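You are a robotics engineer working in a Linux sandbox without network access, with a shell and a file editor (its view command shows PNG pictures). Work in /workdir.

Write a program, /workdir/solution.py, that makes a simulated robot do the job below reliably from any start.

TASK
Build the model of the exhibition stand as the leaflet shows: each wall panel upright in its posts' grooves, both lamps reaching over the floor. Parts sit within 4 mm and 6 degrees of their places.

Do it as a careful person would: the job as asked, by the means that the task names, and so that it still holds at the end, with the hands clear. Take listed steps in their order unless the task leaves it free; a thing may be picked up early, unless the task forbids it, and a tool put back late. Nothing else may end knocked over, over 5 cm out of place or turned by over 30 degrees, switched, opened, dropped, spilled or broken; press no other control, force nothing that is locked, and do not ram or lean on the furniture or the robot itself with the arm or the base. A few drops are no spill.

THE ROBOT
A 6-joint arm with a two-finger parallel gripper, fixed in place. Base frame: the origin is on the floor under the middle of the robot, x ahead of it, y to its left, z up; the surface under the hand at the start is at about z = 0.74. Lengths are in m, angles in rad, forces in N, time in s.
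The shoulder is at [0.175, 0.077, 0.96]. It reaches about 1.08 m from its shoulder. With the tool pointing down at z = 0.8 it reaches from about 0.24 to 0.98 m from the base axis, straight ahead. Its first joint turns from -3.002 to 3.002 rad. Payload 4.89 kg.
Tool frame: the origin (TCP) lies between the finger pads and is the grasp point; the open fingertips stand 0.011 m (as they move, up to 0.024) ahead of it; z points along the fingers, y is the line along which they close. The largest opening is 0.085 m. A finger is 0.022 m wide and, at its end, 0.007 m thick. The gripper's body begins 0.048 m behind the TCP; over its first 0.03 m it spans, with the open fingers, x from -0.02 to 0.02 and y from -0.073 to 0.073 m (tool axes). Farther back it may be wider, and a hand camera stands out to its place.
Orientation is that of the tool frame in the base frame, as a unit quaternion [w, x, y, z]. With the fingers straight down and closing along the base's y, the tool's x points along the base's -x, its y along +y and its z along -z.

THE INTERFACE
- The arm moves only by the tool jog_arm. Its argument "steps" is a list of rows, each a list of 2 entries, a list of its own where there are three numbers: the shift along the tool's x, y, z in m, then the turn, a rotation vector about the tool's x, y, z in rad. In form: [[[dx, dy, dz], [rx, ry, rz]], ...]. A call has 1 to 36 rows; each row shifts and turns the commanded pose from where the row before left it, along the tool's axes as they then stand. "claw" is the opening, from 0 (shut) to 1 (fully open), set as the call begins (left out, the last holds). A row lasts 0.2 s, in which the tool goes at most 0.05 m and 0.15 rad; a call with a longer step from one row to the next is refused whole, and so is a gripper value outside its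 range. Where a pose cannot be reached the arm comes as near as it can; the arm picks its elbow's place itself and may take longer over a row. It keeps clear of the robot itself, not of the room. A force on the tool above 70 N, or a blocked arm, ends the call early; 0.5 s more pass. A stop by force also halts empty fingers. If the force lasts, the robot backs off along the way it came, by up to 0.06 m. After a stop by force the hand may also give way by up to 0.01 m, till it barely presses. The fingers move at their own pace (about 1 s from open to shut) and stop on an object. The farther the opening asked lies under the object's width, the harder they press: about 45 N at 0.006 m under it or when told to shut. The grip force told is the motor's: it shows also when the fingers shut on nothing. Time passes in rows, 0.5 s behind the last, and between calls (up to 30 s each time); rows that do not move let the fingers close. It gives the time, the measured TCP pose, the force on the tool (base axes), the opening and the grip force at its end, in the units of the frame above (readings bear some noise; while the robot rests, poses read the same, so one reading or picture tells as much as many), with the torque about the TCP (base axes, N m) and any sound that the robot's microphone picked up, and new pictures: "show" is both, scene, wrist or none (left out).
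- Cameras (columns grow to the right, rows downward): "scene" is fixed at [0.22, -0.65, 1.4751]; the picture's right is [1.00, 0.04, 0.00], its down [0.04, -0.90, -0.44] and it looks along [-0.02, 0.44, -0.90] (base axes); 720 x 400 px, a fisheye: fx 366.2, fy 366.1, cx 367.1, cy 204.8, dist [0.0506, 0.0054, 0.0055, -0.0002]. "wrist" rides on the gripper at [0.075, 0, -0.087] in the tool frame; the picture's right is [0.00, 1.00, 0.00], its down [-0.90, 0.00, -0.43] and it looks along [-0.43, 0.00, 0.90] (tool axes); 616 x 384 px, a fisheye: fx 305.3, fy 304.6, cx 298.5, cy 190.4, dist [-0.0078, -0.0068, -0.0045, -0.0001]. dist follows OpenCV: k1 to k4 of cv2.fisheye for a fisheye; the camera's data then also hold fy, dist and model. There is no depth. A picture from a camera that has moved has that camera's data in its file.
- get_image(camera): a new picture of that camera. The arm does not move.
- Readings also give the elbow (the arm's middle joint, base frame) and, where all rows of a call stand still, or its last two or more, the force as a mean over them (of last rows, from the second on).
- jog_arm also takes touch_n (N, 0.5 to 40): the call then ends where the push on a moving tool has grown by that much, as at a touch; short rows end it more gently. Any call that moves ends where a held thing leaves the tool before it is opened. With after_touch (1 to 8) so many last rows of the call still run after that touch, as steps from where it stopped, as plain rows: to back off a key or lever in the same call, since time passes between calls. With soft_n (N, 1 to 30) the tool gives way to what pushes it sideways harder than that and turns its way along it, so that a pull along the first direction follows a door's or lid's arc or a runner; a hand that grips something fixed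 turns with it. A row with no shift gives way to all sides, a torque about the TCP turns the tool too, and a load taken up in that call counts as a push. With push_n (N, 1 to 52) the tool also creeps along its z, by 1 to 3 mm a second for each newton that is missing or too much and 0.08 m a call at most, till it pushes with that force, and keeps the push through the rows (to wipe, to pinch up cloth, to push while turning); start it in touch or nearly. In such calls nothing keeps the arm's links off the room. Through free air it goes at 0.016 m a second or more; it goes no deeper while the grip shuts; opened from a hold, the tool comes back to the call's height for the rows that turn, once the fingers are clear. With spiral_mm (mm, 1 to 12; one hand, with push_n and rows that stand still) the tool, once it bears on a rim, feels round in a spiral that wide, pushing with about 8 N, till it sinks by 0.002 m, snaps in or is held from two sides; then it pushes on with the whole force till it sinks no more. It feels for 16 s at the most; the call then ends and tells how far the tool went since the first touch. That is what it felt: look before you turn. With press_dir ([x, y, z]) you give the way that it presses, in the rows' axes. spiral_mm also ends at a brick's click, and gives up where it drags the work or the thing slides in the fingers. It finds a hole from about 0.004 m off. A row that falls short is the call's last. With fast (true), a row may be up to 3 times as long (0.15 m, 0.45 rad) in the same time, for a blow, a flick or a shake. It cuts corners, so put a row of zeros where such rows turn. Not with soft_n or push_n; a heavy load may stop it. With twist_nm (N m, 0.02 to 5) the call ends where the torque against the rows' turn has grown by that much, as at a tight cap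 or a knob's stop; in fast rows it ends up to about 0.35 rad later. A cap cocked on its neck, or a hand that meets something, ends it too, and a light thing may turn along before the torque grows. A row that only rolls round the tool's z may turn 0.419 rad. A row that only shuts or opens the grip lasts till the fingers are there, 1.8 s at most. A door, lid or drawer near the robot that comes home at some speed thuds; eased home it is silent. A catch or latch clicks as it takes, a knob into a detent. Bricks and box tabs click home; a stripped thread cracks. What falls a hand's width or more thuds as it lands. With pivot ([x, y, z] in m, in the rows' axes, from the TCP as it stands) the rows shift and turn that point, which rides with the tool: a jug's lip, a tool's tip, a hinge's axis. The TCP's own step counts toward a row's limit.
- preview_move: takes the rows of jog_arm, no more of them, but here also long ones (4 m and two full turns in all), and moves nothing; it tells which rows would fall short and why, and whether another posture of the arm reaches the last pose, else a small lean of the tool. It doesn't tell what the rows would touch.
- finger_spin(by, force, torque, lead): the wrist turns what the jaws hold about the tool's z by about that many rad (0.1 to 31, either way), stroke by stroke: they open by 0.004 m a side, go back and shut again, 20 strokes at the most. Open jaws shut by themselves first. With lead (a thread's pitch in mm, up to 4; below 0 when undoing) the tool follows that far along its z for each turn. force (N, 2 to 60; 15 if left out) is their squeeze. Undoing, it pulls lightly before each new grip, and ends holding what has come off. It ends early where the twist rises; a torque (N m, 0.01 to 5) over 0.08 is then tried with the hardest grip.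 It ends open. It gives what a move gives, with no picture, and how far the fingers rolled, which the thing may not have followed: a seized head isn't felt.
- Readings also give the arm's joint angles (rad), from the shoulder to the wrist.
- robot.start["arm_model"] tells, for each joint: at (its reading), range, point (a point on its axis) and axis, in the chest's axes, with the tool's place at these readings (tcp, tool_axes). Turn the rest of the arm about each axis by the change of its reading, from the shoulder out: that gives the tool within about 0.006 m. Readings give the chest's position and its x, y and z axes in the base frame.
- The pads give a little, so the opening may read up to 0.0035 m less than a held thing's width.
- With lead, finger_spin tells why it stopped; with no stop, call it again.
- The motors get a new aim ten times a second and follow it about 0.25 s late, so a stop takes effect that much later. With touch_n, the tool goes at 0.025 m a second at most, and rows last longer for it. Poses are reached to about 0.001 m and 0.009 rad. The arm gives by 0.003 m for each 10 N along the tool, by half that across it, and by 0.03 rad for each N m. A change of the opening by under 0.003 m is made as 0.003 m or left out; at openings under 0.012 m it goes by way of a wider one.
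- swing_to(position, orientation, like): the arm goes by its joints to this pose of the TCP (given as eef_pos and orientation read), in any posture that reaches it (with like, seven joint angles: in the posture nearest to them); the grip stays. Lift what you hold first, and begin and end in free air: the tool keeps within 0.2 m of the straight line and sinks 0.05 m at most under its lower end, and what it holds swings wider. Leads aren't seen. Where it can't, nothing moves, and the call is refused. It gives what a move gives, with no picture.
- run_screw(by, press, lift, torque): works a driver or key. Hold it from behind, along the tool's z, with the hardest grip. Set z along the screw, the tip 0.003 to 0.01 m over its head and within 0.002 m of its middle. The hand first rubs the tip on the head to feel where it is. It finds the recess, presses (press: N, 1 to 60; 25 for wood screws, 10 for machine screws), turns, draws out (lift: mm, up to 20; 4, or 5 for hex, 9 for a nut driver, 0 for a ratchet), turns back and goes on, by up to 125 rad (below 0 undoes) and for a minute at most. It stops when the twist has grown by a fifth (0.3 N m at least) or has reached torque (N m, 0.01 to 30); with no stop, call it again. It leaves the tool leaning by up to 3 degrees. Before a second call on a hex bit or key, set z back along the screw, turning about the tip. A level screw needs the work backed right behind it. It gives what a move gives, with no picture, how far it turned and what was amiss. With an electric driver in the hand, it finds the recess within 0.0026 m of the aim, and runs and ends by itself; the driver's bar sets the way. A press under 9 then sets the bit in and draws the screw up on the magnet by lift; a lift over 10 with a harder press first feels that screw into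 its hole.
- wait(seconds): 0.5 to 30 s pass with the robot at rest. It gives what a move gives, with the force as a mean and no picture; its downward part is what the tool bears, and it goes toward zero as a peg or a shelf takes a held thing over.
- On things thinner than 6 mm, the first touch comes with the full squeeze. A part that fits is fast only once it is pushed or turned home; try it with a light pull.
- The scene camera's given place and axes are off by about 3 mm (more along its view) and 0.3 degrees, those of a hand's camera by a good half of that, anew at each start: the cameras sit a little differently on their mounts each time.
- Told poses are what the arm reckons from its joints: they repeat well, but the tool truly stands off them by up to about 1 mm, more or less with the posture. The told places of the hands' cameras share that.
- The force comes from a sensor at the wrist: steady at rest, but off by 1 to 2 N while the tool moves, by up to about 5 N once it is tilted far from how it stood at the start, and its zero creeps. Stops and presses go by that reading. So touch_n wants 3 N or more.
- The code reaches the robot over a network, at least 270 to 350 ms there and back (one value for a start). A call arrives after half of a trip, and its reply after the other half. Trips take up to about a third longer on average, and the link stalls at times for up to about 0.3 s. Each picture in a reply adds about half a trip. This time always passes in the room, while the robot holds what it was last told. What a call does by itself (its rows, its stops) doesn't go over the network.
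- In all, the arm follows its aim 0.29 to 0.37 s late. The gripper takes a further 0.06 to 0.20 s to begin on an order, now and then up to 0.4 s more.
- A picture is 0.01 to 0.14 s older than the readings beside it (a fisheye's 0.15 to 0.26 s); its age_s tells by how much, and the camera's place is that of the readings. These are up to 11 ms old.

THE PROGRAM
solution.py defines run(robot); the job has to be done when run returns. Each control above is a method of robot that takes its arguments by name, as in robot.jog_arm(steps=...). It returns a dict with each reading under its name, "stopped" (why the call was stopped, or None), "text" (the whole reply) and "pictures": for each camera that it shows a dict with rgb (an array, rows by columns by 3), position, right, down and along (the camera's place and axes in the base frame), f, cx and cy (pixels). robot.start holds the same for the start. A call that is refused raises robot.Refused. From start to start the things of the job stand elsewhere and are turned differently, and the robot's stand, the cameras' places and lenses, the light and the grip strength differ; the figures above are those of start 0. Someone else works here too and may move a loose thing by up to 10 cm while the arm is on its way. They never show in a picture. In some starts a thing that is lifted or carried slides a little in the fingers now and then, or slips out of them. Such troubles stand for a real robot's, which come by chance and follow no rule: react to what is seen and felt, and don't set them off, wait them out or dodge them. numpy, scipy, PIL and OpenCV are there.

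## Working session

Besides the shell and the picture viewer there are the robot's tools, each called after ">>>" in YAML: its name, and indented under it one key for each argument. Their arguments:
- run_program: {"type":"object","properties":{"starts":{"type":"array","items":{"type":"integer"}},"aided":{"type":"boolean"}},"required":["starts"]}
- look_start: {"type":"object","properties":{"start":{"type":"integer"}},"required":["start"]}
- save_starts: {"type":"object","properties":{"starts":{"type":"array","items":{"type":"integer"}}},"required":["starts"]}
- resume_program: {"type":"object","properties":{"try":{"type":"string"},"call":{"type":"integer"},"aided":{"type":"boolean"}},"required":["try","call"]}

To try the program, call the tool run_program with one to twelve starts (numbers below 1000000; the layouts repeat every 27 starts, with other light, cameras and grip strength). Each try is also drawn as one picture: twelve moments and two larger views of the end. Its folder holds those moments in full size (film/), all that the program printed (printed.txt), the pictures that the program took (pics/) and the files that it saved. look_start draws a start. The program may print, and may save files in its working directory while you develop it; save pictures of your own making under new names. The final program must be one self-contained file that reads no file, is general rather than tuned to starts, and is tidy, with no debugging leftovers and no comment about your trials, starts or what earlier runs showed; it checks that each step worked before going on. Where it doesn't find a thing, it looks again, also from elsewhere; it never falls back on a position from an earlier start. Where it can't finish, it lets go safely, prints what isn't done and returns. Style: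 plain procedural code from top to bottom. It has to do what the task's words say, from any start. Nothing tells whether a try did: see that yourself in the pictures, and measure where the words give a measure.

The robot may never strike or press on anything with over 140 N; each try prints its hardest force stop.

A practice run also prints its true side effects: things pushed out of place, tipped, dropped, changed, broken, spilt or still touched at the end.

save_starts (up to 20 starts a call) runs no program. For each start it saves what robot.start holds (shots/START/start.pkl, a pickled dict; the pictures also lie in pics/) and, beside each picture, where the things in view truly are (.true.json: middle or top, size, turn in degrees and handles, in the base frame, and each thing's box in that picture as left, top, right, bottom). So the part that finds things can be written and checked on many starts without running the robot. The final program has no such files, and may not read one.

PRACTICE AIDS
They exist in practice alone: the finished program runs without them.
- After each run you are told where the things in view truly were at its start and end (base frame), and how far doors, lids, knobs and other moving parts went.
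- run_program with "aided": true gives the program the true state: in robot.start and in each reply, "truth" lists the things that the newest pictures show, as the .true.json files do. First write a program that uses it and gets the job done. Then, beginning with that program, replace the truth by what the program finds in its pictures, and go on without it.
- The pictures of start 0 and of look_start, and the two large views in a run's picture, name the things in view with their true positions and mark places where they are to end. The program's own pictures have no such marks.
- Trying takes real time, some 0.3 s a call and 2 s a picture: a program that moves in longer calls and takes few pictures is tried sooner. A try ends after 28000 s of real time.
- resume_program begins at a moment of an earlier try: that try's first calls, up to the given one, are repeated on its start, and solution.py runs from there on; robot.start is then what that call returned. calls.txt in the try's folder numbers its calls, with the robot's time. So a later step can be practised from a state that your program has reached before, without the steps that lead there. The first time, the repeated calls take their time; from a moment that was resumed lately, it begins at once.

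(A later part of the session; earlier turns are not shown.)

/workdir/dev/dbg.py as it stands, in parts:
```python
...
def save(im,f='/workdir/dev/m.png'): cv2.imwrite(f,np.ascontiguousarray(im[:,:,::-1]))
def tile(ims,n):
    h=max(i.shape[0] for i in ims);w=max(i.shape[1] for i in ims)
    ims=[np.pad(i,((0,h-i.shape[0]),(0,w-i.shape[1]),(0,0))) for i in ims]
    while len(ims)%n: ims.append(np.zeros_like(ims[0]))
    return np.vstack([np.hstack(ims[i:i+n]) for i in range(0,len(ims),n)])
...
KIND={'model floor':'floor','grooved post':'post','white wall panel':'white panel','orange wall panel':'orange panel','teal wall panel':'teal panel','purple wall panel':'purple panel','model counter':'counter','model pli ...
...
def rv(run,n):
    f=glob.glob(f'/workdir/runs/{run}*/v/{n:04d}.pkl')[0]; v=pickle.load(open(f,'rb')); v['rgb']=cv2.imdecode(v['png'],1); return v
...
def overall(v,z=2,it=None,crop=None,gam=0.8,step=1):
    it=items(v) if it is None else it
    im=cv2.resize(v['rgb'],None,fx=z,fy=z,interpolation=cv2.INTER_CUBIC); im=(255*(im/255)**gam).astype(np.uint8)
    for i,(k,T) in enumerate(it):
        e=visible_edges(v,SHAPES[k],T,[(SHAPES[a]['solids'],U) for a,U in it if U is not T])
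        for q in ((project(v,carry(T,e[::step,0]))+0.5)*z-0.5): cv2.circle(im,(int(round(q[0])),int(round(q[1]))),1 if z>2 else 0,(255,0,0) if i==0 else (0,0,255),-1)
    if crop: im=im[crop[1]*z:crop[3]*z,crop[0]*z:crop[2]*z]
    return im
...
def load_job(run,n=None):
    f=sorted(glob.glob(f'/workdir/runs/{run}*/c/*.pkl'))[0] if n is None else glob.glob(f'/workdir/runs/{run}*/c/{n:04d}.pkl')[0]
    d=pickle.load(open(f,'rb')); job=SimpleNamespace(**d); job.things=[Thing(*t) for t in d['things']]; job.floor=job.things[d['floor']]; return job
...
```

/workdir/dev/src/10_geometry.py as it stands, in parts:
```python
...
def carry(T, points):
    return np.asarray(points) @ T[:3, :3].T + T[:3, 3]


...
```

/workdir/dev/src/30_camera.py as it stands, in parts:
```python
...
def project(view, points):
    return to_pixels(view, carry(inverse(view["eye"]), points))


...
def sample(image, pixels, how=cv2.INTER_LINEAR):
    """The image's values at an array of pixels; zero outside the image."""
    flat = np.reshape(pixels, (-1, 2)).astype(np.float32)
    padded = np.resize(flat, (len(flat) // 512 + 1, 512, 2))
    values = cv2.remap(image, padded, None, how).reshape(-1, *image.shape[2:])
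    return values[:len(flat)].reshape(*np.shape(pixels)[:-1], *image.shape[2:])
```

>>> run_program:
  starts: [306,340,341,342,343,344,345,346,347,348]
  aided: true

```text
start 306: the program ran to its end; ended at 2348 s after 1325 calls; force stops 0; side effects: none; picture: runs/034_start306/film.png
truly, at the start (base frame, m): model floor middle [0.494, 0.64, 0.754], turned 147.0 degrees; grooved post middle [0.633, 0.449, 0.821], turned -45.0 degrees; grooved post middle [0.668, 0.414, 0.821], turned -45.0 degrees; grooved post middle [0.668, 0.484, 0.821], turned -45.0 degrees; grooved post middle [0.704, 0.449, 0.821], turned -45.0 degrees; grooved post middle [0.704, 0.52, 0.821], turned -45.0 degrees; grooved post middle [0.739, 0.484, 0.821], turned -45.0 degrees; white wall panel middle [0.171, 0.765, 0.804], turned -45.0 degrees; orange wall panel middle [0.213, 0.807, 0.804], turned -45.0 degrees; teal wall panel middle [0.256, 0.85, 0.804], turned -45.0 degrees; purple wall panel middle [0.296, 0.89, 0.804], turned -45.0 degrees; model counter middle [0.522, 0.345, 0.766], turned -93.0 degrees; model plinth middle [0.943, 0.462, 0.765], turned -134.0 degrees; model tower middle [0.672, 0.151, 0.778], turned -2.0 degrees; model table middle [0.747, 0.373, 0.769], turned 102.0 degrees; fascia beam middle [0.196, 0.623, 0.751], turned -41.0 degrees
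truly, at the end (base frame, m): model floor middle [0.494, 0.64, 0.754], turned 147.0 degrees; grooved post middle [0.328, 0.639, 0.823], turned 57.0 degrees; grooved post middle [0.405, 0.588, 0.823], turned 57.0 degrees; grooved post middle [0.558, 0.487, 0.823], turned -34.0 degrees; grooved post middle [0.481, 0.538, 0.823], turned -34.0 degrees; grooved post middle [0.66, 0.64, 0.823], turned -33.0 degrees; grooved post middle [0.429, 0.793, 0.823], turned -33.0 degrees; white wall panel middle [0.443, 0.564, 0.828], turned 147.0 degrees; orange wall panel middle [0.366, 0.614, 0.828], turned 146.0 degrees; teal wall panel middle [0.521, 0.512, 0.828], turned 146.0 degrees; purple wall panel middle [0.609, 0.563, 0.828], turned -123.0 degrees; model counter middle [0.46, 0.716, 0.788], turned 146.0 degrees; model plinth middle [0.55, 0.561, 0.787], turned -124.0 degrees; model tower middle [0.403, 0.658, 0.8], turned 57.0 degrees; model table middle [0.55, 0.644, 0.791], turned 100.0 degrees; fascia beam middle [0.545, 0.716, 0.9], turned -33.0 degrees
Trouble: the white panel does not go in.
Trouble: the white panel does not go in.
The stand is built.

start 340: the program ran to its end; ended at 944 s after 327 calls; force stops 0; side effects: none; picture: runs/034_start340/film.png
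truly, at the start (base frame, m): model floor middle [0.692, -0.348, 0.754], turned 45.0 degrees; grooved post middle [0.52, -0.491, 0.821], turned -135.0 degrees; grooved post middle [0.484, -0.527, 0.821], turned -135.0 degrees; grooved post middle [0.555, -0.527, 0.821], turned -135.0 degrees; grooved post middle [0.52, -0.562, 0.821], turned -135.0 degrees; grooved post middle [0.591, -0.562, 0.821], turned -135.0 degrees; grooved post middle [0.555, -0.597, 0.821], turned -135.0 degrees; white wall panel middle [0.836, -0.029, 0.804], turned -135.0 degrees; orange wall panel middle [0.878, -0.072, 0.804], turned -135.0 degrees; teal wall panel middle [0.921, -0.114, 0.804], turned -135.0 degrees; purple wall panel middle [0.96, -0.154, 0.804], turned -135.0 degrees; model counter middle [0.622, -0.592, 0.766], turned -116.0 degrees; model plinth middle [0.373, -0.456, 0.765], turned 167.0 degrees; model tower middle [0.443, -0.71, 0.778], turned -45.0 degrees; model table middle [0.476, -0.421, 0.769], turned 38.0 degrees; fascia beam middle [0.635, -0.134, 0.751], turned 38.0 degrees
truly, at the end (base frame, m): model floor middle [0.692, -0.348, 0.754], turned 45.0 degrees; grooved post middle [0.659, -0.251, 0.823], turned 135.0 degrees; grooved post middle [0.594, -0.316, 0.823], turned 45.0 degrees; grooved post middle [0.724, -0.185, 0.823], turned -135.0 degrees; grooved post middle [0.529, -0.381, 0.823], turned 135.0 degrees; grooved post middle [0.854, -0.315, 0.823], turned -135.0 degrees; grooved post middle [0.66, -0.511, 0.823], turned 45.0 degrees; white wall panel middle [0.627, -0.283, 0.828], turned -135.0 degrees; orange wall panel middle [0.691, -0.218, 0.828], turned -135.0 degrees; teal wall panel middle [0.561, -0.349, 0.828], turned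 45.0 degrees; purple wall panel middle [0.594, -0.446, 0.828], turned 135.0 degrees; model counter middle [0.773, -0.33, 0.788], turned 45.0 degrees; model plinth middle [0.603, -0.387, 0.787], turned -45.0 degrees; model tower middle [0.727, -0.263, 0.8], turned -45.0 degrees; model table middle [0.684, -0.404, 0.791], turned -11.0 degrees; fascia beam middle [0.757, -0.413, 0.9], turned 45.0 degrees
The stand is built.

start 341: the program ran to its end; ended at 1103 s after 359 calls; force stops 0; side effects: none; picture: runs/034_start341/film.png
truly, at the start (base frame, m): model floor middle [0.47, 0.698, 0.754], turned -39.0 degrees; grooved post middle [0.633, 0.52, 0.821], turned -45.0 degrees; grooved post middle [0.668, 0.484, 0.821], turned -45.0 degrees; grooved post middle [0.668, 0.555, 0.821], turned -45.0 degrees; grooved post middle [0.704, 0.52, 0.821], turned -45.0 degrees; grooved post middle [0.704, 0.59, 0.821], turned -45.0 degrees; grooved post middle [0.739, 0.555, 0.821], turned -45.0 degrees; white wall panel middle [0.171, 0.836, 0.804], turned -45.0 degrees; orange wall panel middle [0.213, 0.878, 0.804], turned -45.0 degrees; teal wall panel middle [0.256, 0.921, 0.804], turned -45.0 degrees; purple wall panel middle [0.296, 0.96, 0.804], turned -45.0 degrees; model counter middle [0.808, 0.522, 0.766], turned -91.0 degrees; model plinth middle [0.479, 0.43, 0.765], turned -119.0 degrees; model tower middle [0.577, 0.407, 0.778], turned 104.0 degrees; model table middle [0.705, 0.282, 0.769], turned 48.0 degrees; fascia beam middle [0.312, 0.596, 0.751], turned 144.0 degrees
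truly, at the end (base frame, m): model floor middle [0.462, 0.659, 0.754], turned -38.0 degrees; grooved post middle [0.513, 0.501, 0.823], turned 52.0 degrees; grooved post middle [0.297, 0.673, 0.823], turned 51.0 degrees; grooved post middle [0.555, 0.703, 0.823], turned -38.0 degrees; grooved post middle [0.627, 0.646, 0.823], turned -39.0 degrees; grooved post middle [0.411, 0.817, 0.823], turned -38.0 degrees; grooved post middle [0.483, 0.76, 0.823], turned -38.0 degrees; white wall panel middle [0.519, 0.732, 0.828], turned 142.0 degrees; orange wall panel middle [0.591, 0.675, 0.828], turned 142.0 degrees; teal wall panel middle [0.448, 0.788, 0.828], turned -39.0 degrees; purple wall panel middle [0.355, 0.745, 0.828], turned -128.0 degrees; model counter middle [0.489, 0.581, 0.788], turned 142.0 degrees; model plinth middle [0.413, 0.742, 0.787], turned 142.0 degrees; model tower middle [0.55, 0.634, 0.8], turned 51.0 degrees; model table middle [0.405, 0.659, 0.791], turned 94.0 degrees; fascia beam middle [0.405, 0.587, 0.9], turned -38.0 degrees
Trouble: the counter was not where it had been.
The stand is built.

start 342: the program ran to its end; ended at 913 s after 316 calls; force stops 0; side effects: none; picture: runs/034_start342/film.png
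truly, at the start (base frame, m): model floor middle [0.509, 0.613, 0.754], turned -44.0 degrees; grooved post middle [0.704, 0.449, 0.821], turned -45.0 degrees; grooved post middle [0.739, 0.414, 0.821], turned -45.0 degrees; grooved post middle [0.739, 0.484, 0.821], turned -45.0 degrees; grooved post middle [0.774, 0.449, 0.821], turned -45.0 degrees; grooved post middle [0.774, 0.52, 0.821], turned -45.0 degrees; grooved post middle [0.81, 0.484, 0.821], turned -45.0 degrees; white wall panel middle [0.242, 0.765, 0.804], turned -45.0 degrees; orange wall panel middle [0.284, 0.807, 0.804], turned -45.0 degrees; teal wall panel middle [0.327, 0.85, 0.804], turned -45.0 degrees; purple wall panel middle [0.366, 0.89, 0.804], turned -45.0 degrees; model counter middle [0.842, 0.365, 0.766], turned -97.0 degrees; model plinth middle [0.525, 0.354, 0.765], turned -165.0 degrees; model tower middle [0.782, 0.61, 0.778], turned 64.0 degrees; model table middle [0.661, 0.282, 0.769], turned 18.0 degrees; fascia beam middle [0.339, 0.562, 0.751], turned -46.0 degrees
truly, at the end (base frame, m): model floor middle [0.509, 0.613, 0.754], turned -44.0 degrees; grooved post middle [0.672, 0.584, 0.823], turned 46.0 degrees; grooved post middle [0.606, 0.648, 0.823], turned 47.0 degrees; grooved post middle [0.472, 0.774, 0.823], turned -44.0 degrees; grooved post middle [0.539, 0.711, 0.823], turned -44.0 degrees; grooved post middle [0.345, 0.641, 0.823], turned 46.0 degrees; grooved post middle [0.545, 0.451, 0.823], turned -44.0 degrees; white wall panel middle [0.572, 0.68, 0.828], turned 136.0 degrees; orange wall panel middle [0.639, 0.616, 0.828], turned 137.0 degrees; teal wall panel middle [0.506, 0.743, 0.828], turned -44.0 degrees; purple wall panel middle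 [0.41, 0.708, 0.828], turned -134.0 degrees; model counter middle [0.528, 0.532, 0.788], turned 137.0 degrees; model plinth middle [0.468, 0.7, 0.787], turned 136.0 degrees; model tower middle [0.595, 0.579, 0.8], turned 136.0 degrees; model table middle [0.452, 0.618, 0.791], turned 82.0 degrees; fascia beam middle [0.446, 0.546, 0.9], turned 136.0 degrees
The stand is built.

start 343: the program ran to its end; ended at 340 s after 87 calls; force stops 0; side effects: none; picture: runs/034_start343/film.png
truly, at the start (base frame, m): model floor middle [0.552, 0.539, 0.754], turned -45.0 degrees; grooved post middle [0.668, 0.343, 0.821], turned -45.0 degrees; grooved post middle [0.703, 0.308, 0.821], turned -45.0 degrees; grooved post middle [0.703, 0.379, 0.821], turned -45.0 degrees; grooved post middle [0.739, 0.343, 0.821], turned -45.0 degrees; grooved post middle [0.739, 0.414, 0.821], turned -45.0 degrees; grooved post middle [0.774, 0.379, 0.821], turned -45.0 degrees; white wall panel middle [0.206, 0.659, 0.804], turned -45.0 degrees; orange wall panel middle [0.249, 0.701, 0.804], turned -45.0 degrees; teal wall panel middle [0.291, 0.744, 0.804], turned -45.0 degrees; purple wall panel middle [0.331, 0.784, 0.804], turned -45.0 degrees; model counter middle [0.841, 0.293, 0.766], turned -75.0 degrees; model tower middle [0.906, 0.259, 0.778], turned 131.0 degrees; model table middle [0.634, 0.235, 0.769], turned -21.0 degrees; fascia beam middle [0.305, 0.45, 0.751], turned -52.0 degrees; model lamp middle [0.526, 0.309, 0.751], turned 125.0 degrees
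truly, at the end (base frame, m): model floor middle [0.552, 0.539, 0.754], turned -45.0 degrees; grooved post middle [0.668, 0.343, 0.821], turned -45.0 degrees; grooved post middle [0.703, 0.308, 0.821], turned -45.0 degrees; grooved post middle [0.703, 0.379, 0.821], turned -45.0 degrees; grooved post middle [0.739, 0.343, 0.821], turned -45.0 degrees; grooved post middle [0.739, 0.414, 0.821], turned -45.0 degrees; grooved post middle [0.774, 0.379, 0.821], turned -45.0 degrees; white wall panel middle [0.206, 0.659, 0.804], turned -45.0 degrees; orange wall panel middle [0.249, 0.701, 0.804], turned -45.0 degrees; teal wall panel middle [0.291, 0.744, 0.804], turned -45.0 degrees; purple wall panel middle [0.331, 0.784, 0.804], turned -45.0 degrees; model counter middle [0.546, 0.42, 0.781], turned -15.0 degrees; model plinth middle [0.513, 0.627, 0.787], turned -45.0 degrees; model tower middle [0.637, 0.504, 0.8], turned -135.0 degrees; model table middle [0.495, 0.546, 0.791], turned 26.0 degrees; fascia beam middle [0.305, 0.45, 0.751], turned -52.0 degrees
Trouble: the counter was not where it had been.
Trouble: the counter slipped out of the fingers.
Trouble: there is no way to bring the counter to its place.
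Trouble: there is no way to bring the counter to its place.
Trouble: there is no way to bring the counter to its place.
Trouble: there is no way to bring the counter to its place.
Trouble: there is no way to bring the counter to its place.
Not done: counter, post, post, post, post, post, post, teal panel, orange panel, white panel, purple panel, lamp, lamp, beam.

start 344: the program ran to its end; ended at 900 s after 328 calls; force stops 0; side effects: none; picture: runs/034_start344/film.png
truly, at the start (base frame, m): model floor middle [0.456, 0.607, 0.754], turned 130.0 degrees; grooved post middle [0.598, 0.414, 0.821], turned -45.0 degrees; grooved post middle [0.633, 0.378, 0.821], turned -45.0 degrees; grooved post middle [0.633, 0.449, 0.821], turned -45.0 degrees; grooved post middle [0.668, 0.414, 0.821], turned -45.0 degrees; grooved post middle [0.668, 0.484, 0.821], turned -45.0 degrees; grooved post middle [0.704, 0.449, 0.821], turned -45.0 degrees; white wall panel middle [0.136, 0.73, 0.804], turned -45.0 degrees; orange wall panel middle [0.178, 0.772, 0.804], turned -45.0 degrees; teal wall panel middle [0.221, 0.815, 0.804], turned -45.0 degrees; purple wall panel middle [0.26, 0.854, 0.804], turned -45.0 degrees; model counter middle [0.498, 0.335, 0.766], turned 167.0 degrees; model plinth middle [0.385, 0.414, 0.765], turned 21.0 degrees; model tower middle [0.694, 0.348, 0.778], turned -179.0 degrees; model table middle [0.608, 0.252, 0.769], turned 38.0 degrees; fascia beam middle [0.278, 0.446, 0.751], turned -47.0 degrees
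truly, at the end (base frame, m): model floor middle [0.456, 0.607, 0.754], turned 130.0 degrees; grooved post middle [0.356, 0.582, 0.823], turned 40.0 degrees; grooved post middle [0.475, 0.442, 0.823], turned 40.0 degrees; grooved post middle [0.297, 0.653, 0.823], turned -50.0 degrees; grooved post middle [0.416, 0.512, 0.823], turned -50.0 degrees; grooved post middle [0.438, 0.771, 0.823], turned -50.0 degrees; grooved post middle [0.616, 0.561, 0.823], turned -50.0 degrees; white wall panel middle [0.386, 0.547, 0.828], turned -50.0 degrees; orange wall panel middle [0.327, 0.616, 0.828], turned -50.0 degrees; teal wall panel middle [0.445, 0.477, 0.828], turned 130.0 degrees; purple wall panel middle [0.545, 0.501, 0.828], turned -140.0 degrees; model counter middle [0.446, 0.689, 0.788], turned -50.0 degrees; model plinth middle [0.488, 0.516, 0.787], turned -50.0 degrees; model tower middle [0.375, 0.649, 0.8], turned 130.0 degrees; model table middle [0.512, 0.594, 0.791], turned 70.0 degrees; fascia beam middle [0.527, 0.666, 0.9], turned 130.0 degrees
Trouble: the arm did not arrive: it fell short.
The stand is built.

start 345: the program ran to its end; ended at 933 s after 329 calls; force stops 0; side effects: none; picture: runs/034_start345/film.png
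truly, at the start (base frame, m): model floor middle [0.55, 0.582, 0.754], turned 148.0 degrees; grooved post middle [0.704, 0.378, 0.821], turned -45.0 degrees; grooved post middle [0.739, 0.343, 0.821], turned -45.0 degrees; grooved post middle [0.739, 0.414, 0.821], turned -45.0 degrees; grooved post middle [0.774, 0.378, 0.821], turned -45.0 degrees; grooved post middle [0.774, 0.449, 0.821], turned -45.0 degrees; grooved post middle [0.81, 0.414, 0.821], turned -45.0 degrees; white wall panel middle [0.242, 0.694, 0.804], turned -45.0 degrees; orange wall panel middle [0.284, 0.737, 0.804], turned -45.0 degrees; teal wall panel middle [0.327, 0.779, 0.804], turned -45.0 degrees; purple wall panel middle [0.366, 0.819, 0.804], turned -45.0 degrees; model counter middle [0.619, 0.301, 0.766], turned 150.0 degrees; model plinth middle [0.707, 0.28, 0.765], turned -34.0 degrees; model tower middle [0.864, 0.372, 0.778], turned -107.0 degrees; model table middle [0.926, 0.225, 0.769], turned -115.0 degrees; fascia beam middle [0.445, 0.383, 0.751], turned -47.0 degrees
truly, at the end (base frame, m): model floor middle [0.55, 0.582, 0.754], turned 148.0 degrees; grooved post middle [0.541, 0.479, 0.823], turned 58.0 degrees; grooved post middle [0.384, 0.576, 0.823], turned 58.0 degrees; grooved post middle [0.619, 0.431, 0.823], turned -32.0 degrees; grooved post middle [0.463, 0.528, 0.823], turned -32.0 degrees; grooved post middle [0.716, 0.587, 0.823], turned -32.0 degrees; grooved post middle [0.481, 0.733, 0.823], turned -32.0 degrees; white wall panel middle [0.502, 0.504, 0.828], turned 148.0 degrees; orange wall panel middle [0.423, 0.552, 0.828], turned 148.0 degrees; teal wall panel middle [0.58, 0.455, 0.828], turned 148.0 degrees; purple wall panel middle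 [0.667, 0.508, 0.828], turned -122.0 degrees; model counter middle [0.514, 0.657, 0.788], turned 148.0 degrees; model plinth middle [0.608, 0.505, 0.787], turned -32.0 degrees; model tower middle [0.46, 0.597, 0.8], turned -122.0 degrees; model table middle [0.607, 0.587, 0.791], turned -85.0 degrees; fascia beam middle [0.599, 0.66, 0.9], turned -32.0 degrees
The stand is built.

start 346: the program ran to its end; ended at 917 s after 317 calls; force stops 0; side effects: none; picture: runs/034_start346/film.png
truly, at the start (base frame, m): model floor middle [0.612, 0.522, 0.754], turned -42.0 degrees; grooved post middle [0.739, 0.343, 0.821], turned -45.0 degrees; grooved post middle [0.774, 0.308, 0.821], turned -45.0 degrees; grooved post middle [0.774, 0.378, 0.821], turned -45.0 degrees; grooved post middle [0.81, 0.343, 0.821], turned -45.0 degrees; grooved post middle [0.81, 0.414, 0.821], turned -45.0 degrees; grooved post middle [0.845, 0.378, 0.821], turned -45.0 degrees; white wall panel middle [0.277, 0.659, 0.804], turned -45.0 degrees; orange wall panel middle [0.32, 0.701, 0.804], turned -45.0 degrees; teal wall panel middle [0.362, 0.744, 0.804], turned -45.0 degrees; purple wall panel middle [0.402, 0.784, 0.804], turned -45.0 degrees; model counter middle [0.622, 0.224, 0.766], turned -133.0 degrees; model plinth middle [0.726, 0.222, 0.765], turned 5.0 degrees; model tower middle [0.883, 0.512, 0.778], turned -147.0 degrees; model table middle [0.692, 0.281, 0.769], turned 136.0 degrees; fascia beam middle [0.496, 0.357, 0.751], turned -54.0 degrees
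truly, at the end (base frame, m): model floor middle [0.612, 0.522, 0.754], turned -42.0 degrees; grooved post middle [0.639, 0.621, 0.823], turned 48.0 degrees; grooved post middle [0.448, 0.545, 0.823], turned 48.0 degrees; grooved post middle [0.571, 0.683, 0.823], turned -42.0 degrees; grooved post middle [0.654, 0.361, 0.823], turned -42.0 degrees; grooved post middle [0.777, 0.499, 0.823], turned -42.0 degrees; grooved post middle [0.708, 0.56, 0.823], turned -42.0 degrees; white wall panel middle [0.674, 0.59, 0.828], turned 138.0 degrees; orange wall panel middle [0.742, 0.53, 0.828], turned 139.0 degrees; teal wall panel middle [0.606, 0.652, 0.828], turned 138.0 degrees; purple wall panel middle [0.51, 0.614, 0.828], turned 48.0 degrees; model counter middle [0.635, 0.442, 0.788], turned 138.0 degrees; model plinth middle [0.569, 0.608, 0.787], turned 138.0 degrees; model tower middle [0.699, 0.491, 0.8], turned -131.0 degrees; model table middle [0.555, 0.526, 0.791], turned -170.0 degrees; fascia beam middle [0.551, 0.453, 0.9], turned -42.0 degrees
The stand is built.

start 347: the program ran to its end; ended at 909 s after 322 calls; force stops 0; side effects: none; picture: runs/034_start347/film.png
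truly, at the start (base frame, m): model floor middle [0.317, 0.631, 0.754], turned 146.0 degrees; grooved post middle [0.491, 0.449, 0.821], turned -45.0 degrees; grooved post middle [0.527, 0.414, 0.821], turned -45.0 degrees; grooved post middle [0.527, 0.485, 0.821], turned -45.0 degrees; grooved post middle [0.562, 0.449, 0.821], turned -45.0 degrees; grooved post middle [0.562, 0.52, 0.821], turned -45.0 degrees; grooved post middle [0.597, 0.485, 0.821], turned -45.0 degrees; white wall panel middle [0.029, 0.765, 0.804], turned -45.0 degrees; orange wall panel middle [0.072, 0.807, 0.804], turned -45.0 degrees; teal wall panel middle [0.114, 0.85, 0.804], turned -45.0 degrees; purple wall panel middle [0.154, 0.89, 0.804], turned -45.0 degrees; model counter middle [0.49, 0.251, 0.766], turned -54.0 degrees; model plinth middle [0.655, 0.478, 0.765], turned -129.0 degrees; model tower middle [0.668, 0.235, 0.778], turned 172.0 degrees; model table middle [0.514, 0.165, 0.769], turned -97.0 degrees; fascia beam middle [0.241, 0.429, 0.751], turned -49.0 degrees
truly, at the end (base frame, m): model floor middle [0.317, 0.631, 0.754], turned 146.0 degrees; grooved post middle [0.227, 0.581, 0.823], turned 56.0 degrees; grooved post middle [0.379, 0.477, 0.823], turned 55.0 degrees; grooved post middle [0.151, 0.633, 0.823], turned -34.0 degrees; grooved post middle [0.303, 0.529, 0.823], turned -34.0 degrees; grooved post middle [0.255, 0.785, 0.823], turned -34.0 degrees; grooved post middle [0.483, 0.629, 0.823], turned -34.0 degrees; white wall panel middle [0.265, 0.555, 0.828], turned -34.0 degrees; orange wall panel middle [0.19, 0.607, 0.828], turned -35.0 degrees; teal wall panel middle [0.341, 0.504, 0.828], turned 146.0 degrees; purple wall panel middle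 [0.431, 0.553, 0.828], turned -124.0 degrees; model counter middle [0.285, 0.708, 0.788], turned 145.0 degrees; model plinth middle [0.372, 0.551, 0.787], turned 146.0 degrees; model tower middle [0.227, 0.65, 0.8], turned -125.0 degrees; model table middle [0.374, 0.634, 0.791], turned -45.0 degrees; fascia beam middle [0.369, 0.707, 0.9], turned -34.0 degrees
The stand is built.

start 348: the program ran to its end; ended at 698 s after 229 calls; force stops 0; side effects: none; picture: runs/034_start348/film.png
truly, at the start (base frame, m): model floor middle [0.385, 0.675, 0.754], turned -48.0 degrees; grooved post middle [0.562, 0.449, 0.821], turned -45.0 degrees; grooved post middle [0.598, 0.414, 0.821], turned -45.0 degrees; grooved post middle [0.598, 0.484, 0.821], turned -45.0 degrees; grooved post middle [0.633, 0.449, 0.821], turned -45.0 degrees; grooved post middle [0.633, 0.52, 0.821], turned -45.0 degrees; grooved post middle [0.668, 0.484, 0.821], turned -45.0 degrees; white wall panel middle [0.1, 0.765, 0.804], turned -45.0 degrees; orange wall panel middle [0.143, 0.807, 0.804], turned -45.0 degrees; teal wall panel middle [0.185, 0.85, 0.804], turned -45.0 degrees; purple wall panel middle [0.225, 0.89, 0.804], turned -45.0 degrees; model counter middle [0.703, 0.551, 0.766], turned 165.0 degrees; model plinth middle [0.795, 0.682, 0.765], turned -85.0 degrees; model tower middle [0.696, 0.399, 0.778], turned -135.0 degrees; model table middle [0.507, 0.245, 0.769], turned -46.0 degrees; fascia beam middle [0.209, 0.561, 0.751], turned -44.0 degrees
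truly, at the end (base frame, m): model floor middle [0.385, 0.675, 0.754], turned -48.0 degrees; grooved post middle [0.546, 0.636, 0.823], turned 42.0 degrees; grooved post middle [0.411, 0.511, 0.823], turned 42.0 degrees; grooved post middle [0.484, 0.703, 0.823], turned -47.0 degrees; grooved post middle [0.224, 0.715, 0.823], turned -48.0 degrees; grooved post middle [0.36, 0.839, 0.823], turned -47.0 degrees; grooved post middle [0.422, 0.771, 0.823], turned -47.0 degrees; white wall panel middle [0.187, 0.821, 0.763], turned -135.0 degrees; orange wall panel middle [0.139, 0.804, 0.804], turned -45.0 degrees; teal wall panel middle [0.391, 0.806, 0.828], turned -47.0 degrees; purple wall panel middle [0.225, 0.89, 0.804], turned -45.0 degrees; model counter middle [0.399, 0.593, 0.788], turned -48.0 degrees; model plinth middle [0.35, 0.765, 0.787], turned -138.0 degrees; model tower middle [0.468, 0.636, 0.8], turned 133.0 degrees; model table middle [0.329, 0.685, 0.791], turned 28.0 degrees; fascia beam middle [0.209, 0.561, 0.751], turned -44.0 degrees
Trouble: the white panel slipped out of the fingers.
Trouble: there is no way to bring the white panel to its place.
Trouble: there is no way to bring the white panel to its place.
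Trouble: there is no way to bring the white panel to its place.
Trouble: there is no way to bring the white panel to its place.
Trouble: there is no way to bring the white panel to its place.
Not done: white panel, orange panel, purple panel, lamp, lamp, beam.
```

```bash
cd /workdir/dev; export OMP_NUM_THREADS=1; python3 lg.py 034 500; grep -B6 -A16 "slipped" /workdir/runs/034_start343/log.txt | cut -c1-160; grep -B6 -A14 "slipped" /workdir/runs/034_start348/log.txt | cut -c1-160; cat > t85.py <<'E'
from dbg import *
ims=[]
for run,k in (('034_start343','counter'),('034_start348','white panel')):
    fs=sorted(glob.glob(f'/workdir/runs/{run}/v/*.pkl'))
    job=load_job(run,int(sorted(glob.glob(f'/workdir/runs/{run}/c/*.pkl'))[-1][-8:-4]))
    it=[(t.kind,t.pose) for t in job.things if t.kind==k]+[(t.kind,t.pose) for t in job.things if t.kind!=k]
    for f in fs[-2:]:
        v=rv(run,int(f[-8:-4])); ims.append(overall(v,1,it))
        print([t for t in v['truth'] if KIND.get(t['name'])==k])
save(tile(ims,2))
E
python3 t85.py
```

```text
034_start306 [1325] END 3138 takes 19 | 18:conf-post8/0.16 18:conf-post8/0.08 18:conf-post8/0.08 18:conf-post8/0.23 18:conf-post8/0.17 18:conf-post8/0.14 18:conf-post8/0.1 18:conf-post8/0.11 18:conf-post8/0.22 18:conf-post8/0.15 18:conf-white8/0.53 18:conf-white8/0.53 18:conf-purple8/0.17 18:conf-white8/0.08 59:plinthhold0.76/-3/-0 798:T(the white panel does not go in) 798:aside-white 827:whitemiss15 838:whitehold0.64/28/-3 1224:T(the white panel does not go in) 1224:aside-white 1233:whitemiss14
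034_start340 [327] END 1273 takes 18 | 18:conf-post8/0.18 18:conf-post8/0.16 18:conf-post8/0.18 18:conf-post8/0.11 18:conf-post8/0.15 18:conf-post8/0.12 18:conf-post8/0.24 18:conf-post8/0.22 18:conf-post8/0.13 18:conf-post8/0.17 18:conf-white8/0.18 18:conf-purple8/0.15 24:aside-post 42:counterhold0.92/3/-3 212:orangehold0.94/28/0 268:purplehold0.93/1/4
034_start341 [359] END 1562 takes 20 | 18:conf-post8/0.13 18:conf-post8/0.13 18:conf-post8/0.14 18:conf-post8/0.17 18:conf-post8/0.21 18:conf-post8/0.11 18:conf-post8/0.13 18:conf-post8/0.13 18:conf-post8/0.2 18:conf-post8/0.21 18:conf-purple8/0.14 18:conf-white8/0.23 19:lampcost7.0 25:aside-lamp 41:aside-beam 49:DRAW 108:conf-counter1/0.03 111:conf-counter3/0.11 111:T(the counter was not where it had been) 236:tealcost5.6 293:purplecost5.8
034_start342 [316] END 1234 takes 17 | 18:conf-post8/0.11 18:conf-post8/0.16 18:conf-post8/0.08 18:conf-post8/0.2 18:conf-post8/0.18 18:conf-post8/0.13 18:conf-post8/0.11 18:conf-post8/0.11 18:conf-post8/0.22 18:conf-post8/0.2 18:conf-purple8/0.19 18:conf-white8/0.26
034_start343 [87] END 834 takes 5 | 18:conf-post8/0.09 18:conf-post8/0.15 18:conf-post8/0.1 18:conf-post8/0.16 18:conf-post8/0.14 18:conf-post8/0.15 18:conf-post8/0.12 18:conf-post8/0.1 18:conf-post8/0.2 18:conf-post8/0.16 18:conf-white8/0.13 18:conf-purple8/0.12 73:conf-counter1/0.03 76:conf-counter3/0.09 76:T(the counter was not where it had been) 83:STOP( stopped in row 25: the held thing left the tool; the comman) 83:: thud 83:T(the counter slipped out of the fingers) 86:conf-counter3/0.15 86:T(there is no way to bring the cou
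034_start344 [328] END 1205 takes 17 | 18:conf-post8/0.21 18:conf-post8/0.24 18:conf-post8/0.19 18:conf-post8/0.23 18:conf-post8/0.2 18:conf-post8/0.14 18:conf-post8/0.14 18:conf-post8/0.13 18:conf-post8/0.27 18:conf-post8/0.29 18:conf-purple8/0.21 18:conf-white8/0.19 105:T(the arm did not arrive: it fell short) 207:orangehold0.88/6/-0 226:whitehold0.87/3/-0 267:purplehold0.93/0/2
034_start345 [329] END 1253 takes 18 | 18:conf-post8/0.19 18:conf-post8/0.2 18:conf-post8/0.21 18:conf-post8/0.2 18:conf-post8/0.19 18:conf-post8/0.15 18:conf-post8/0.12 18:conf-post8/0.12 18:conf-post8/0.24 18:conf-post8/0.21 18:conf-purple8/0.13 18:conf-white8/0.18 187:lampcost8.8 192:aside-lamp 248:orangehold0.84/3/0
034_start346 [317] END 1236 takes 17 | 18:conf-post8/0.18 18:conf-post8/0.14 18:conf-post8/0.11 18:conf-post8/0.23 18:conf-post8/0.18 18:conf-post8/0.17 18:conf-post8/0.16 18:conf-post8/0.14 18:conf-post8/0.2 18:conf-post8/0.2 18:conf-white8/0.14 18:conf-purple8/0.22
034_start347 [322] END 1201 takes 17 | 18:conf-post8/0.12 18:conf-post8/0.18 18:conf-post8/0.18 18:conf-post8/0.23 18:conf-post8/0.19 18:conf-post8/0.11 18:conf-post8/0.09 18:conf-post8/0.14 18:conf-post8/0.24 18:conf-post8/0.21 18:conf-purple8/0.18 18:conf-white8/0.17
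034_start348 [229] END 1091 takes 12 | 18:conf-post8/0.17 18:conf-post8/0.19 18:conf-post8/0.06 18:conf-post8/0.2 18:conf-post8/0.18 18:conf-post8/0.16 18:conf-post8/0.18 18:conf-post8/0.11 18:conf-post8/0.19 18:conf-post8/0.19 18:conf-purple8/0.17 18:conf-white8/0.14 46:towerhold0.77/4/0 225:STOP( stopped in row 16: the held thing left the tool; the comman) 225:: thud 225:T(the white panel slipped out of the fingers) 228:conf-white3/0.13 228:T(there is no way to bring the white panel to i) 228:T(there is no way to bring the white pa
[76] ===== ['counter'] held None doubt [] 708 s
[77]   plan counter 0.3 [-0.    0.   58.47] [  0. 180.   0.] 0.046
[78]   confirm counter 1 0.82 [ 0.49  0.56 -1.11] [-0.02 -0.06  0.14]
[82]   took 27.5 [0.55 0.   1.17] [ 0.   -0.08  0.  ]
[83]    STOPPED stopped in row 25: the held thing left the tool; the commanded pose is now the measured one [0.6, 0.7, -0.2] 0.0
[83]    SOUND heard: thud
[83]   TROUBLE in do_next the counter slipped out of the fingers
[83] ===== ['counter'] held counter doubt [] 727 s
[83] ===== ['post'] held None doubt ['counter'] 727 s
[86]   confirm counter 3 0.15 [-0.25 -2.22  0.32] [0.08 0.67 5.47]
[86]   best counter 0.1 [765.6 605.7 739.7] yaw 64.6 tilt [0. 0.]
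[86]   best counter 0.36 [757.1 665.5 747.5] yaw -129.1 tilt [ 44.4 -36.2]
[86]   best counter 0.14 [790.8 651.  775.8] yaw 4.5 tilt [-35.9 -44.6]
[86]   best counter 0.1 [754.  603.9 797.9] yaw -42.4 tilt [13.4 20.4]
[86]   best counter 0.17 [770.6 656.3 774.3] yaw 133.7 tilt [ 1.1 -3.9]
[86]   best counter 0.35 [552.9 445.5 780.5] yaw 165.0 tilt [-14.8 -55.3]
[86]   best counter 0.1 [551.7 440.4 794.1] yaw 19.0 tilt [-16.9 -54.6]
[86]   best counter 0.1 [775.5 624.1 808. ] yaw 63.7 tilt [-6.8 -1.3]
[86] ===== ['counter'] held None doubt [] 797 s
[86]   TROUBLE in do_next there is no way to bring the counter to its place
[86] ===== ['counter'] held None doubt [] 801 s
[86]   TROUBLE in do_next there is no way to bring the counter to its place
[86] ===== ['counter'] held None doubt [] 806 s
[218] ===== ['white panel'] held None doubt [] 1012 s
[219]   plan white panel 0.5 [ -0.18   0.   106.06] [  0. 175.   0.] 0.021
[220]   confirm white panel 1 0.95 [-0.29 -0.21 -0.64] [-0.13  0.2  -0.21]
[224]   took 2.9 [-0.32  0.   -0.25] [ 0.   -0.06  0.  ]
[225]    STOPPED stopped in row 16: the held thing left the tool; the commanded pose is now the measured one [-0.5, 0.0, 0.6] 0.0
[225]    SOUND heard: thud
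[225]   TROUBLE in do_next the white panel slipped out of the fingers
[225] ===== ['white panel'] held white panel doubt [] 1025 s
[225] ===== ['white panel'] held None doubt ['white panel'] 1025 s
[228]   confirm white panel 3 0.13 [ 0.31  0.37 -1.05] [ 3.79 -0.02  1.33]
[228]   best white panel 0.19 [433.5 945.1 737.5] yaw 142.2 tilt [-0.  0.]
[228]   best white panel 0.11 [537.4 663.3 745. ] yaw 0.3 tilt [ 0.  57.1]
[228]   best white panel 0.42 [477.7 884.3 785.2] yaw -78.9 tilt [-34.8  45.2]
[228]   best white panel 0.15 [357.7 915.5 766.1] yaw -137.7 tilt [-2.8  0.4]
[228]   best white panel 0.65 [229.7 778.5 763.8] yaw 45.1 tilt [-40.6  40.4]
[228]   best white panel 0.19 [455.8 840.6 776.3] yaw -93.2 tilt [-41.6  39.4]
[228]   best white panel 0 
[228]   best white panel 0 
[228]   best white panel 0.16 [412.1 986.6 790.6] yaw 4.0 tilt [-38.8 -41.9]
[228]   best white panel 0.18 [354.6 893.1 769.3] yaw 63.5 tilt [30.5 45.7]
[228] ===== ['white panel'] held None doubt [] 1073 s
[{'name': 'model counter', 'centre': [0.546, 0.42, 0.781], 'size': [0.064, 0.028, 0.053], 'yaw': -15.0, 'tilt': 88, 'foot_top_z': [0.766, 0.796]}]
[{'name': 'model counter', 'centre': [0.546, 0.42, 0.781], 'size': [0.064, 0.028, 0.053], 'yaw': -15.0, 'tilt': 88, 'foot_top_z': [0.766, 0.796]}]
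[{'name': 'white wall panel', 'centre': [0.187, 0.821, 0.763], 'size': [0.083, 0.003, 0.12], 'yaw': -135.0, 'tilt': 90, 'foot_top_z': [0.762, 0.765]}]
[{'name': 'white wall panel', 'centre': [0.187, 0.821, 0.763], 'size': [0.083, 0.003, 0.12], 'yaw': -135.0, 'tilt': 90, 'foot_top_z': [0.762, 0.765]}]
```

View /workdir/dev/m.png

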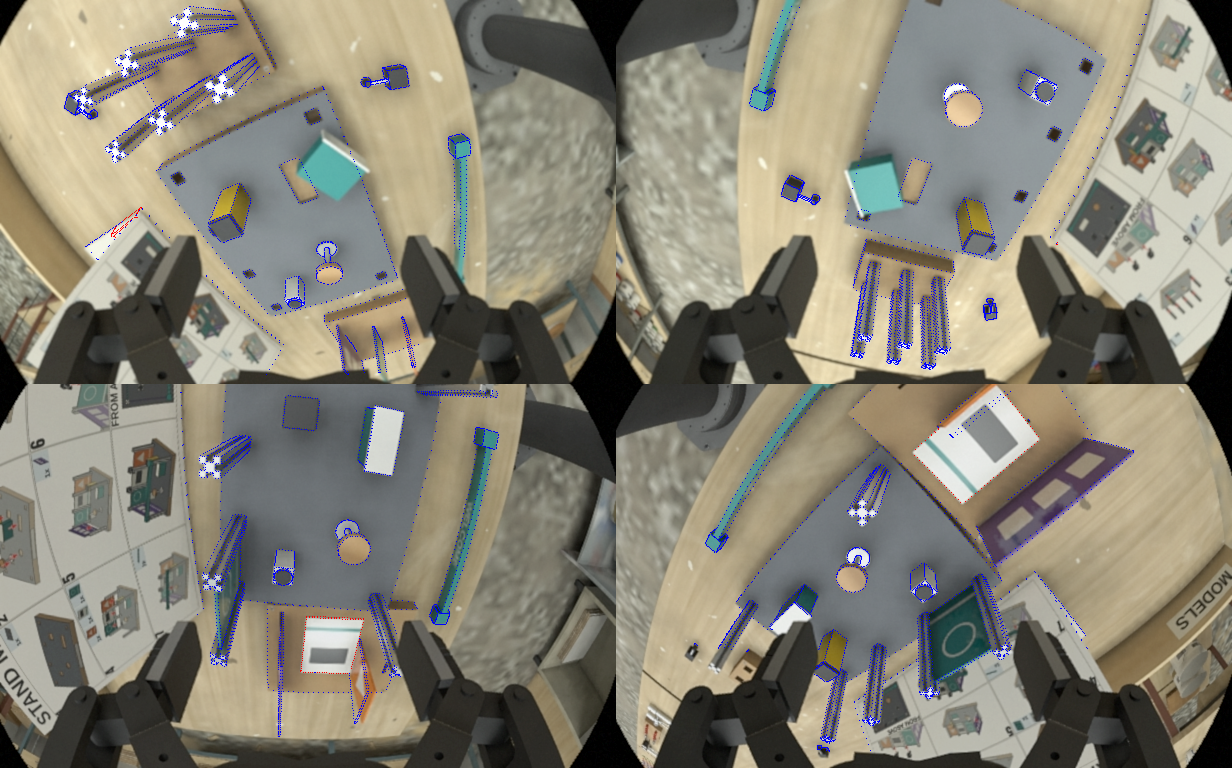

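```bash
cd /workdir/dev; export OMP_NUM_THREADS=1; cat > t85.py <<'E'
from dbg import *
v=rv('034_start343',85); print(v['gain'])
for n in (84,85,86):
    v=rv('034_start343',n); p=project(v,np.array([[.546,.42,.794]])); print((sample(v['rgb'],p)*v['gain']).round())
    T=[T for k,T,h in v['things'] if k=='beam'][0]; p=project(v,carry(T,np.array([[.138,0,.022],[0,0,.022]]))); print('beam',(sample(v['rgb'],p)*v['gain']).round())
E
python3 t85.py; sed -n '/^\[79[0-9]\]/,/^\[80[0-9]\]/p' /workdir/runs/034_start306/log.txt | head -5; grep -A22 "plan white" /workdir/runs/034_start306/log.txt | cut -c1-140 | head -60; awk '$1>=100 && $1<=107' /workdir/runs/034_start344/jogs.txt | cut -c1-200; grep -B3 -A3 "fell short" /workdir/runs/034_start344/log.txt
```

```text
[1.0263 1.0331 1.0732]
[[ 86. 173. 172.]]
beam [[  0.   0.   0.]
 [ 67. 153. 150.]]
[[ 73. 168. 166.]]
beam [[ 60. 157. 156.]
 [ 74. 159. 157.]]
[[101. 189. 188.]]
beam [[ 67. 164. 162.]
 [  0.   0.   0.]]
[793]   hold 0.84 [-1.37  0.16  5.73] [ 0.02  1.24 -0.2 ]
[793]   floor True 0.91 [ 0.86 -0.48  0.68] [ 0.06 -0.04  0.07]
[793]   seat [-0.08  0.42 -0.  ] [0. 0. 0.]
[795]   steer 1 [-0.08 -0.54  0.51] [ 0.1   0.21 -0.13]
[797]   hold 0.67 [ 0.57 -0.01 -4.74] [-0.03 -2.12  0.01]
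[239]   plan white panel 0.2 [ -0.     0.   106.07] [  0. 180.   0.] 0.021
[240]   confirm white panel 1 0.59 [-1.2   0.5   0.48] [-0.52  0.09  0.  ]
[244]   took 2.8 [-1.11  0.    0.78] [0.   0.21 0.  ]
[247]   hold 0.75 [-0.12  0.4   0.12] [ 0.04 -0.34  0.07]
[247]   floor True 0.86 [-0.25 -0.03 -0.29] [ 0.03  0.04 -0.05]
[247]   seat [-0.18  0.06  0.  ] [0. 0. 0.]
[250]   steer 2 [ 0.06  0.1  -0.28] [ 0.12 -0.21 -0.  ]
[252]   hold 0.75 [ 0.42  0.   -3.73] [-0.01 -2.26 -0.05]
[252]   POKE white panel False [  3.85   0.14 131.92] [ 0.14 -2.46  0.04] [0.6, -0.1, -0.4]
[255]   hold 0.82 [-0.4   0.02  4.18] [ 0.04  2.31 -0.01]
[255]   floor True 0.85 [-0.18  0.09 -0.15] [ 0.02  0.01 -0.05]
[255]   seat [-0.49 -0.11 -0.  ] [0. 0. 0.]
[258]   steer 2 [ 0.37 -0.27  0.23] [ 0.15 -0.02  0.11]
[260]   hold 0.65 [ 0.78 -0.03 -4.71] [-0.04 -2.39  0.04]
[260]   POKE white panel False [  3.85  -0.3  132.21] [ 0.19 -2.4   0.07] [0.5, 0.3, -0.3]
[263]   hold 0.51 [ 0.09 -0.02 -0.45] [-0.1   2.6   0.08]
[263]   floor True 0.92 [-0.13 -0.78 -0.65] [-0.07  0.04 -0.13]
[263]   seat [-0.13  0.43  0.  ] [0. 0. 0.]
[266]   steer 2 [ 0.31 -0.1   0.06] [ 0.1  -0.15  0.12]
[268]   hold 0.7 [ 0.46 -0.07  0.5 ] [ 0.08 -1.67  0.05]
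[271]   POKE white panel False [ 2.75 -0.1   6.47] [ 0.03 -1.82  0.06] [-0.3, -0.5, 0.2]
[339]   hold 0.61 [-0.58  0.04 -0.47] [-0.02  1.7  -0.03]
[339]   floor True 0.86 [ 0.04 -0.18 -0.06] [-0.01 -0.01  0.01]
--
[830]   plan white panel 0.3 [  0.    -0.   106.07] [-180.    0.    0.] 0.021
[831]   confirm white panel 1 0.71 [1.58 2.14 0.23] [1.49 0.21 0.9 ]
[835]   took 2.8 [ 0.39 -0.    0.82] [-0.   -0.13  0.  ]
[838]   hold 0.64 [ 0.53  0.39 27.84] [ 0.06 -2.98  0.04]
[838]   floor True 0.87 [ 0.62 -0.59 -0.16] [ 0.04 -0.03  0.01]
[838]   seat [ 0.28 -0.   -0.  ] [0. 0. 0.]
[841]   steer 2 [-0.17  0.03  0.5 ] [-0.21  0.09 -0.19]
[843]   hold 0.66 [-0.08 -0.07  0.31] [-0.06 -0.25  0.03]
[845]   POKE white panel False [ -1.02   0.37 103.38] [-0.2   0.13 -0.22] [0.8, -1.2, 0.3]
[864]   hold 0.73 [-0.89  0.06 -1.63] [ 0.08  0.76 -0.07]
[864]   floor True 0.89 [-0.37  0.73  0.07] [ 0.01  0.04 -0.1 ]
[864]   seat [ 0.78 -0.53  0.  ] [0. 0. 0.]
[866]   steer 1 [ 0.1  -0.14  0.1 ] [-0.11  0.05 -0.04]
[868]   hold 0.69 [ 1.01 -0.08  1.14] [-0.1  -0.32  0.06]
[870]   POKE white panel False [  1.62  -0.1  104.01] [-0.11  0.04  0.  ] [1.5, -0.4, 0.3]
[888]   hold 0.64 [ -1.17   0.04 -32.16] [0.06 2.9  0.03]
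[888]   floor True 0.85 [ 0.37 -0.48 -0.17] [ 0.   -0.02  0.08]
[888]   seat [ 0.43  0.34 -0.  ] [0. 0. 0.]
[890]   steer 1 [ 0.33 -0.21  0.05] [-0.08  0.03 -0.22]
[892]   hold 0.72 [ 0.48 -0.02  0.42] [-0.02 -1.53  0.02]
[895]   POKE white panel False [-1.9  -0.51  6.44] [-0.02  1.7  -0.24] [1.6, -0.9, 0.5]
[963]   hold 0.8 [-1.14  0.03  4.43] [ 0.05  1.25 -0.02]
[963]   floor True 0.88 [-0.9  -0.45  0.4 ] [-0.06  0.01 -0.04]
--
[1236]   plan white panel 1.1 [ -0.71   0.   105.94] [  0. 160.   0.] 0.021
[1237]   confirm white panel 1 0.62 [-2.13 -0.22 -0.12] [-0.28 -0.12 -0.02]
[1241]   took 3.1 [0.35 0.   0.83] [ 0.   -0.33  0.  ]
[1244]   hold 0.74 [-0.03  0.29  0.71] [-0.04 -0.19  0.03]
[1244]   floor True 0.84 [0.32 0.53 0.2 ] [-0.01  0.   -0.05]
[1244]   seat [-0.32  0.49  0.  ] [0. 0. 0.]
[1247]   steer 2 [-0.28 -0.35 -0.46] [0.21 0.14 0.28]
[1249]   hold 0.75 [ 0.33 -0.    0.06] [ 0.    0.42 -0.01]
[1252]   POKE white panel True [-1.52  0.52  1.37] [0.12 0.41 0.28] [0.1, -2.2, -0.7]
[1254]   floor True 0.84 [0.02 0.28 0.2 ] [-0.09  0.05  0.08]
[1254]   confirm white panel 1 0.68 [-0.54  0.25  0.12] [-0.03 -0.03  0.18]
[1254] ===== ['purple panel'] held None doubt [] 2958 s
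100 8 {'touch_n': 4} [0.438, 0.77, 0.9091] [-0.2, -0.6, -0.6] [0.06, -0.03, 0.0] 0.016 
101 5 {'touch_n': 7} [0.4379, 0.7702, 0.8947] [-0.9, -0.8, -0.6] [0.1, -0.12, 0.0] 0.016 
102 25 {'touch_n': 8} [0.438, 0.7706, 0.893] [-0.2, -1.1, 0.3] [0.24, -0.07, 0.01] 0.016 stopped in row 8: the force on the tool changed by as much a
103 9 {'touch_n': 18} [0.4375, 0.7708, 0.8929] [0.2, -0.4, 15.8] [0.06, -0.04, 0.0] 0.016 
104 1 {'claw': 0.3929411764705882} [0.4375, 0.7706, 0.8929] [0.1, -1.4, 0.6] [0.19, 0.03, 0.01] 0.0336 
105 10 {'show': 'wrist'} [0.4379, 0.7698, 0.9335] [-0.3, -1.0, -0.5] [0.15, -0.04, -0.02] 0.0336 
106 12 {'show': 'wrist', 'claw': 1} [0.3957, 0.6838, 1.0426] [-0.7, -1.1, 0.0] [0.15, -0.1, -0.01] 0.0851 
107 14 {'show': 'wrist', 'claw': 1} [0.5046, 0.7008, 1.0429] [-0.5, -1.0, -0.1] [0.13, -0.07, -0.02] 0.0851 
[94]   floor True 0.86 [ 0.31 -0.1   0.03] [ 0.02 -0.05  0.08]
[99]   steer 4 [ 0.43 -0.5   0.54] [0.12 0.17 0.25]
[103]   POKE post True [-0.44  0.9   2.45] [0.48 0.16 0.25] [0.2, -0.4, 15.8]
[105]   TROUBLE in do_next the arm did not arrive: it fell short
[105] ===== ['post'] held None doubt ['post'] 705 s
[108]   confirm post 3 0.82 [-0.48 -0.14 -0.71] [-0.    0.13  0.26]
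[108] ===== ['post'] held None doubt [] 713 s
```

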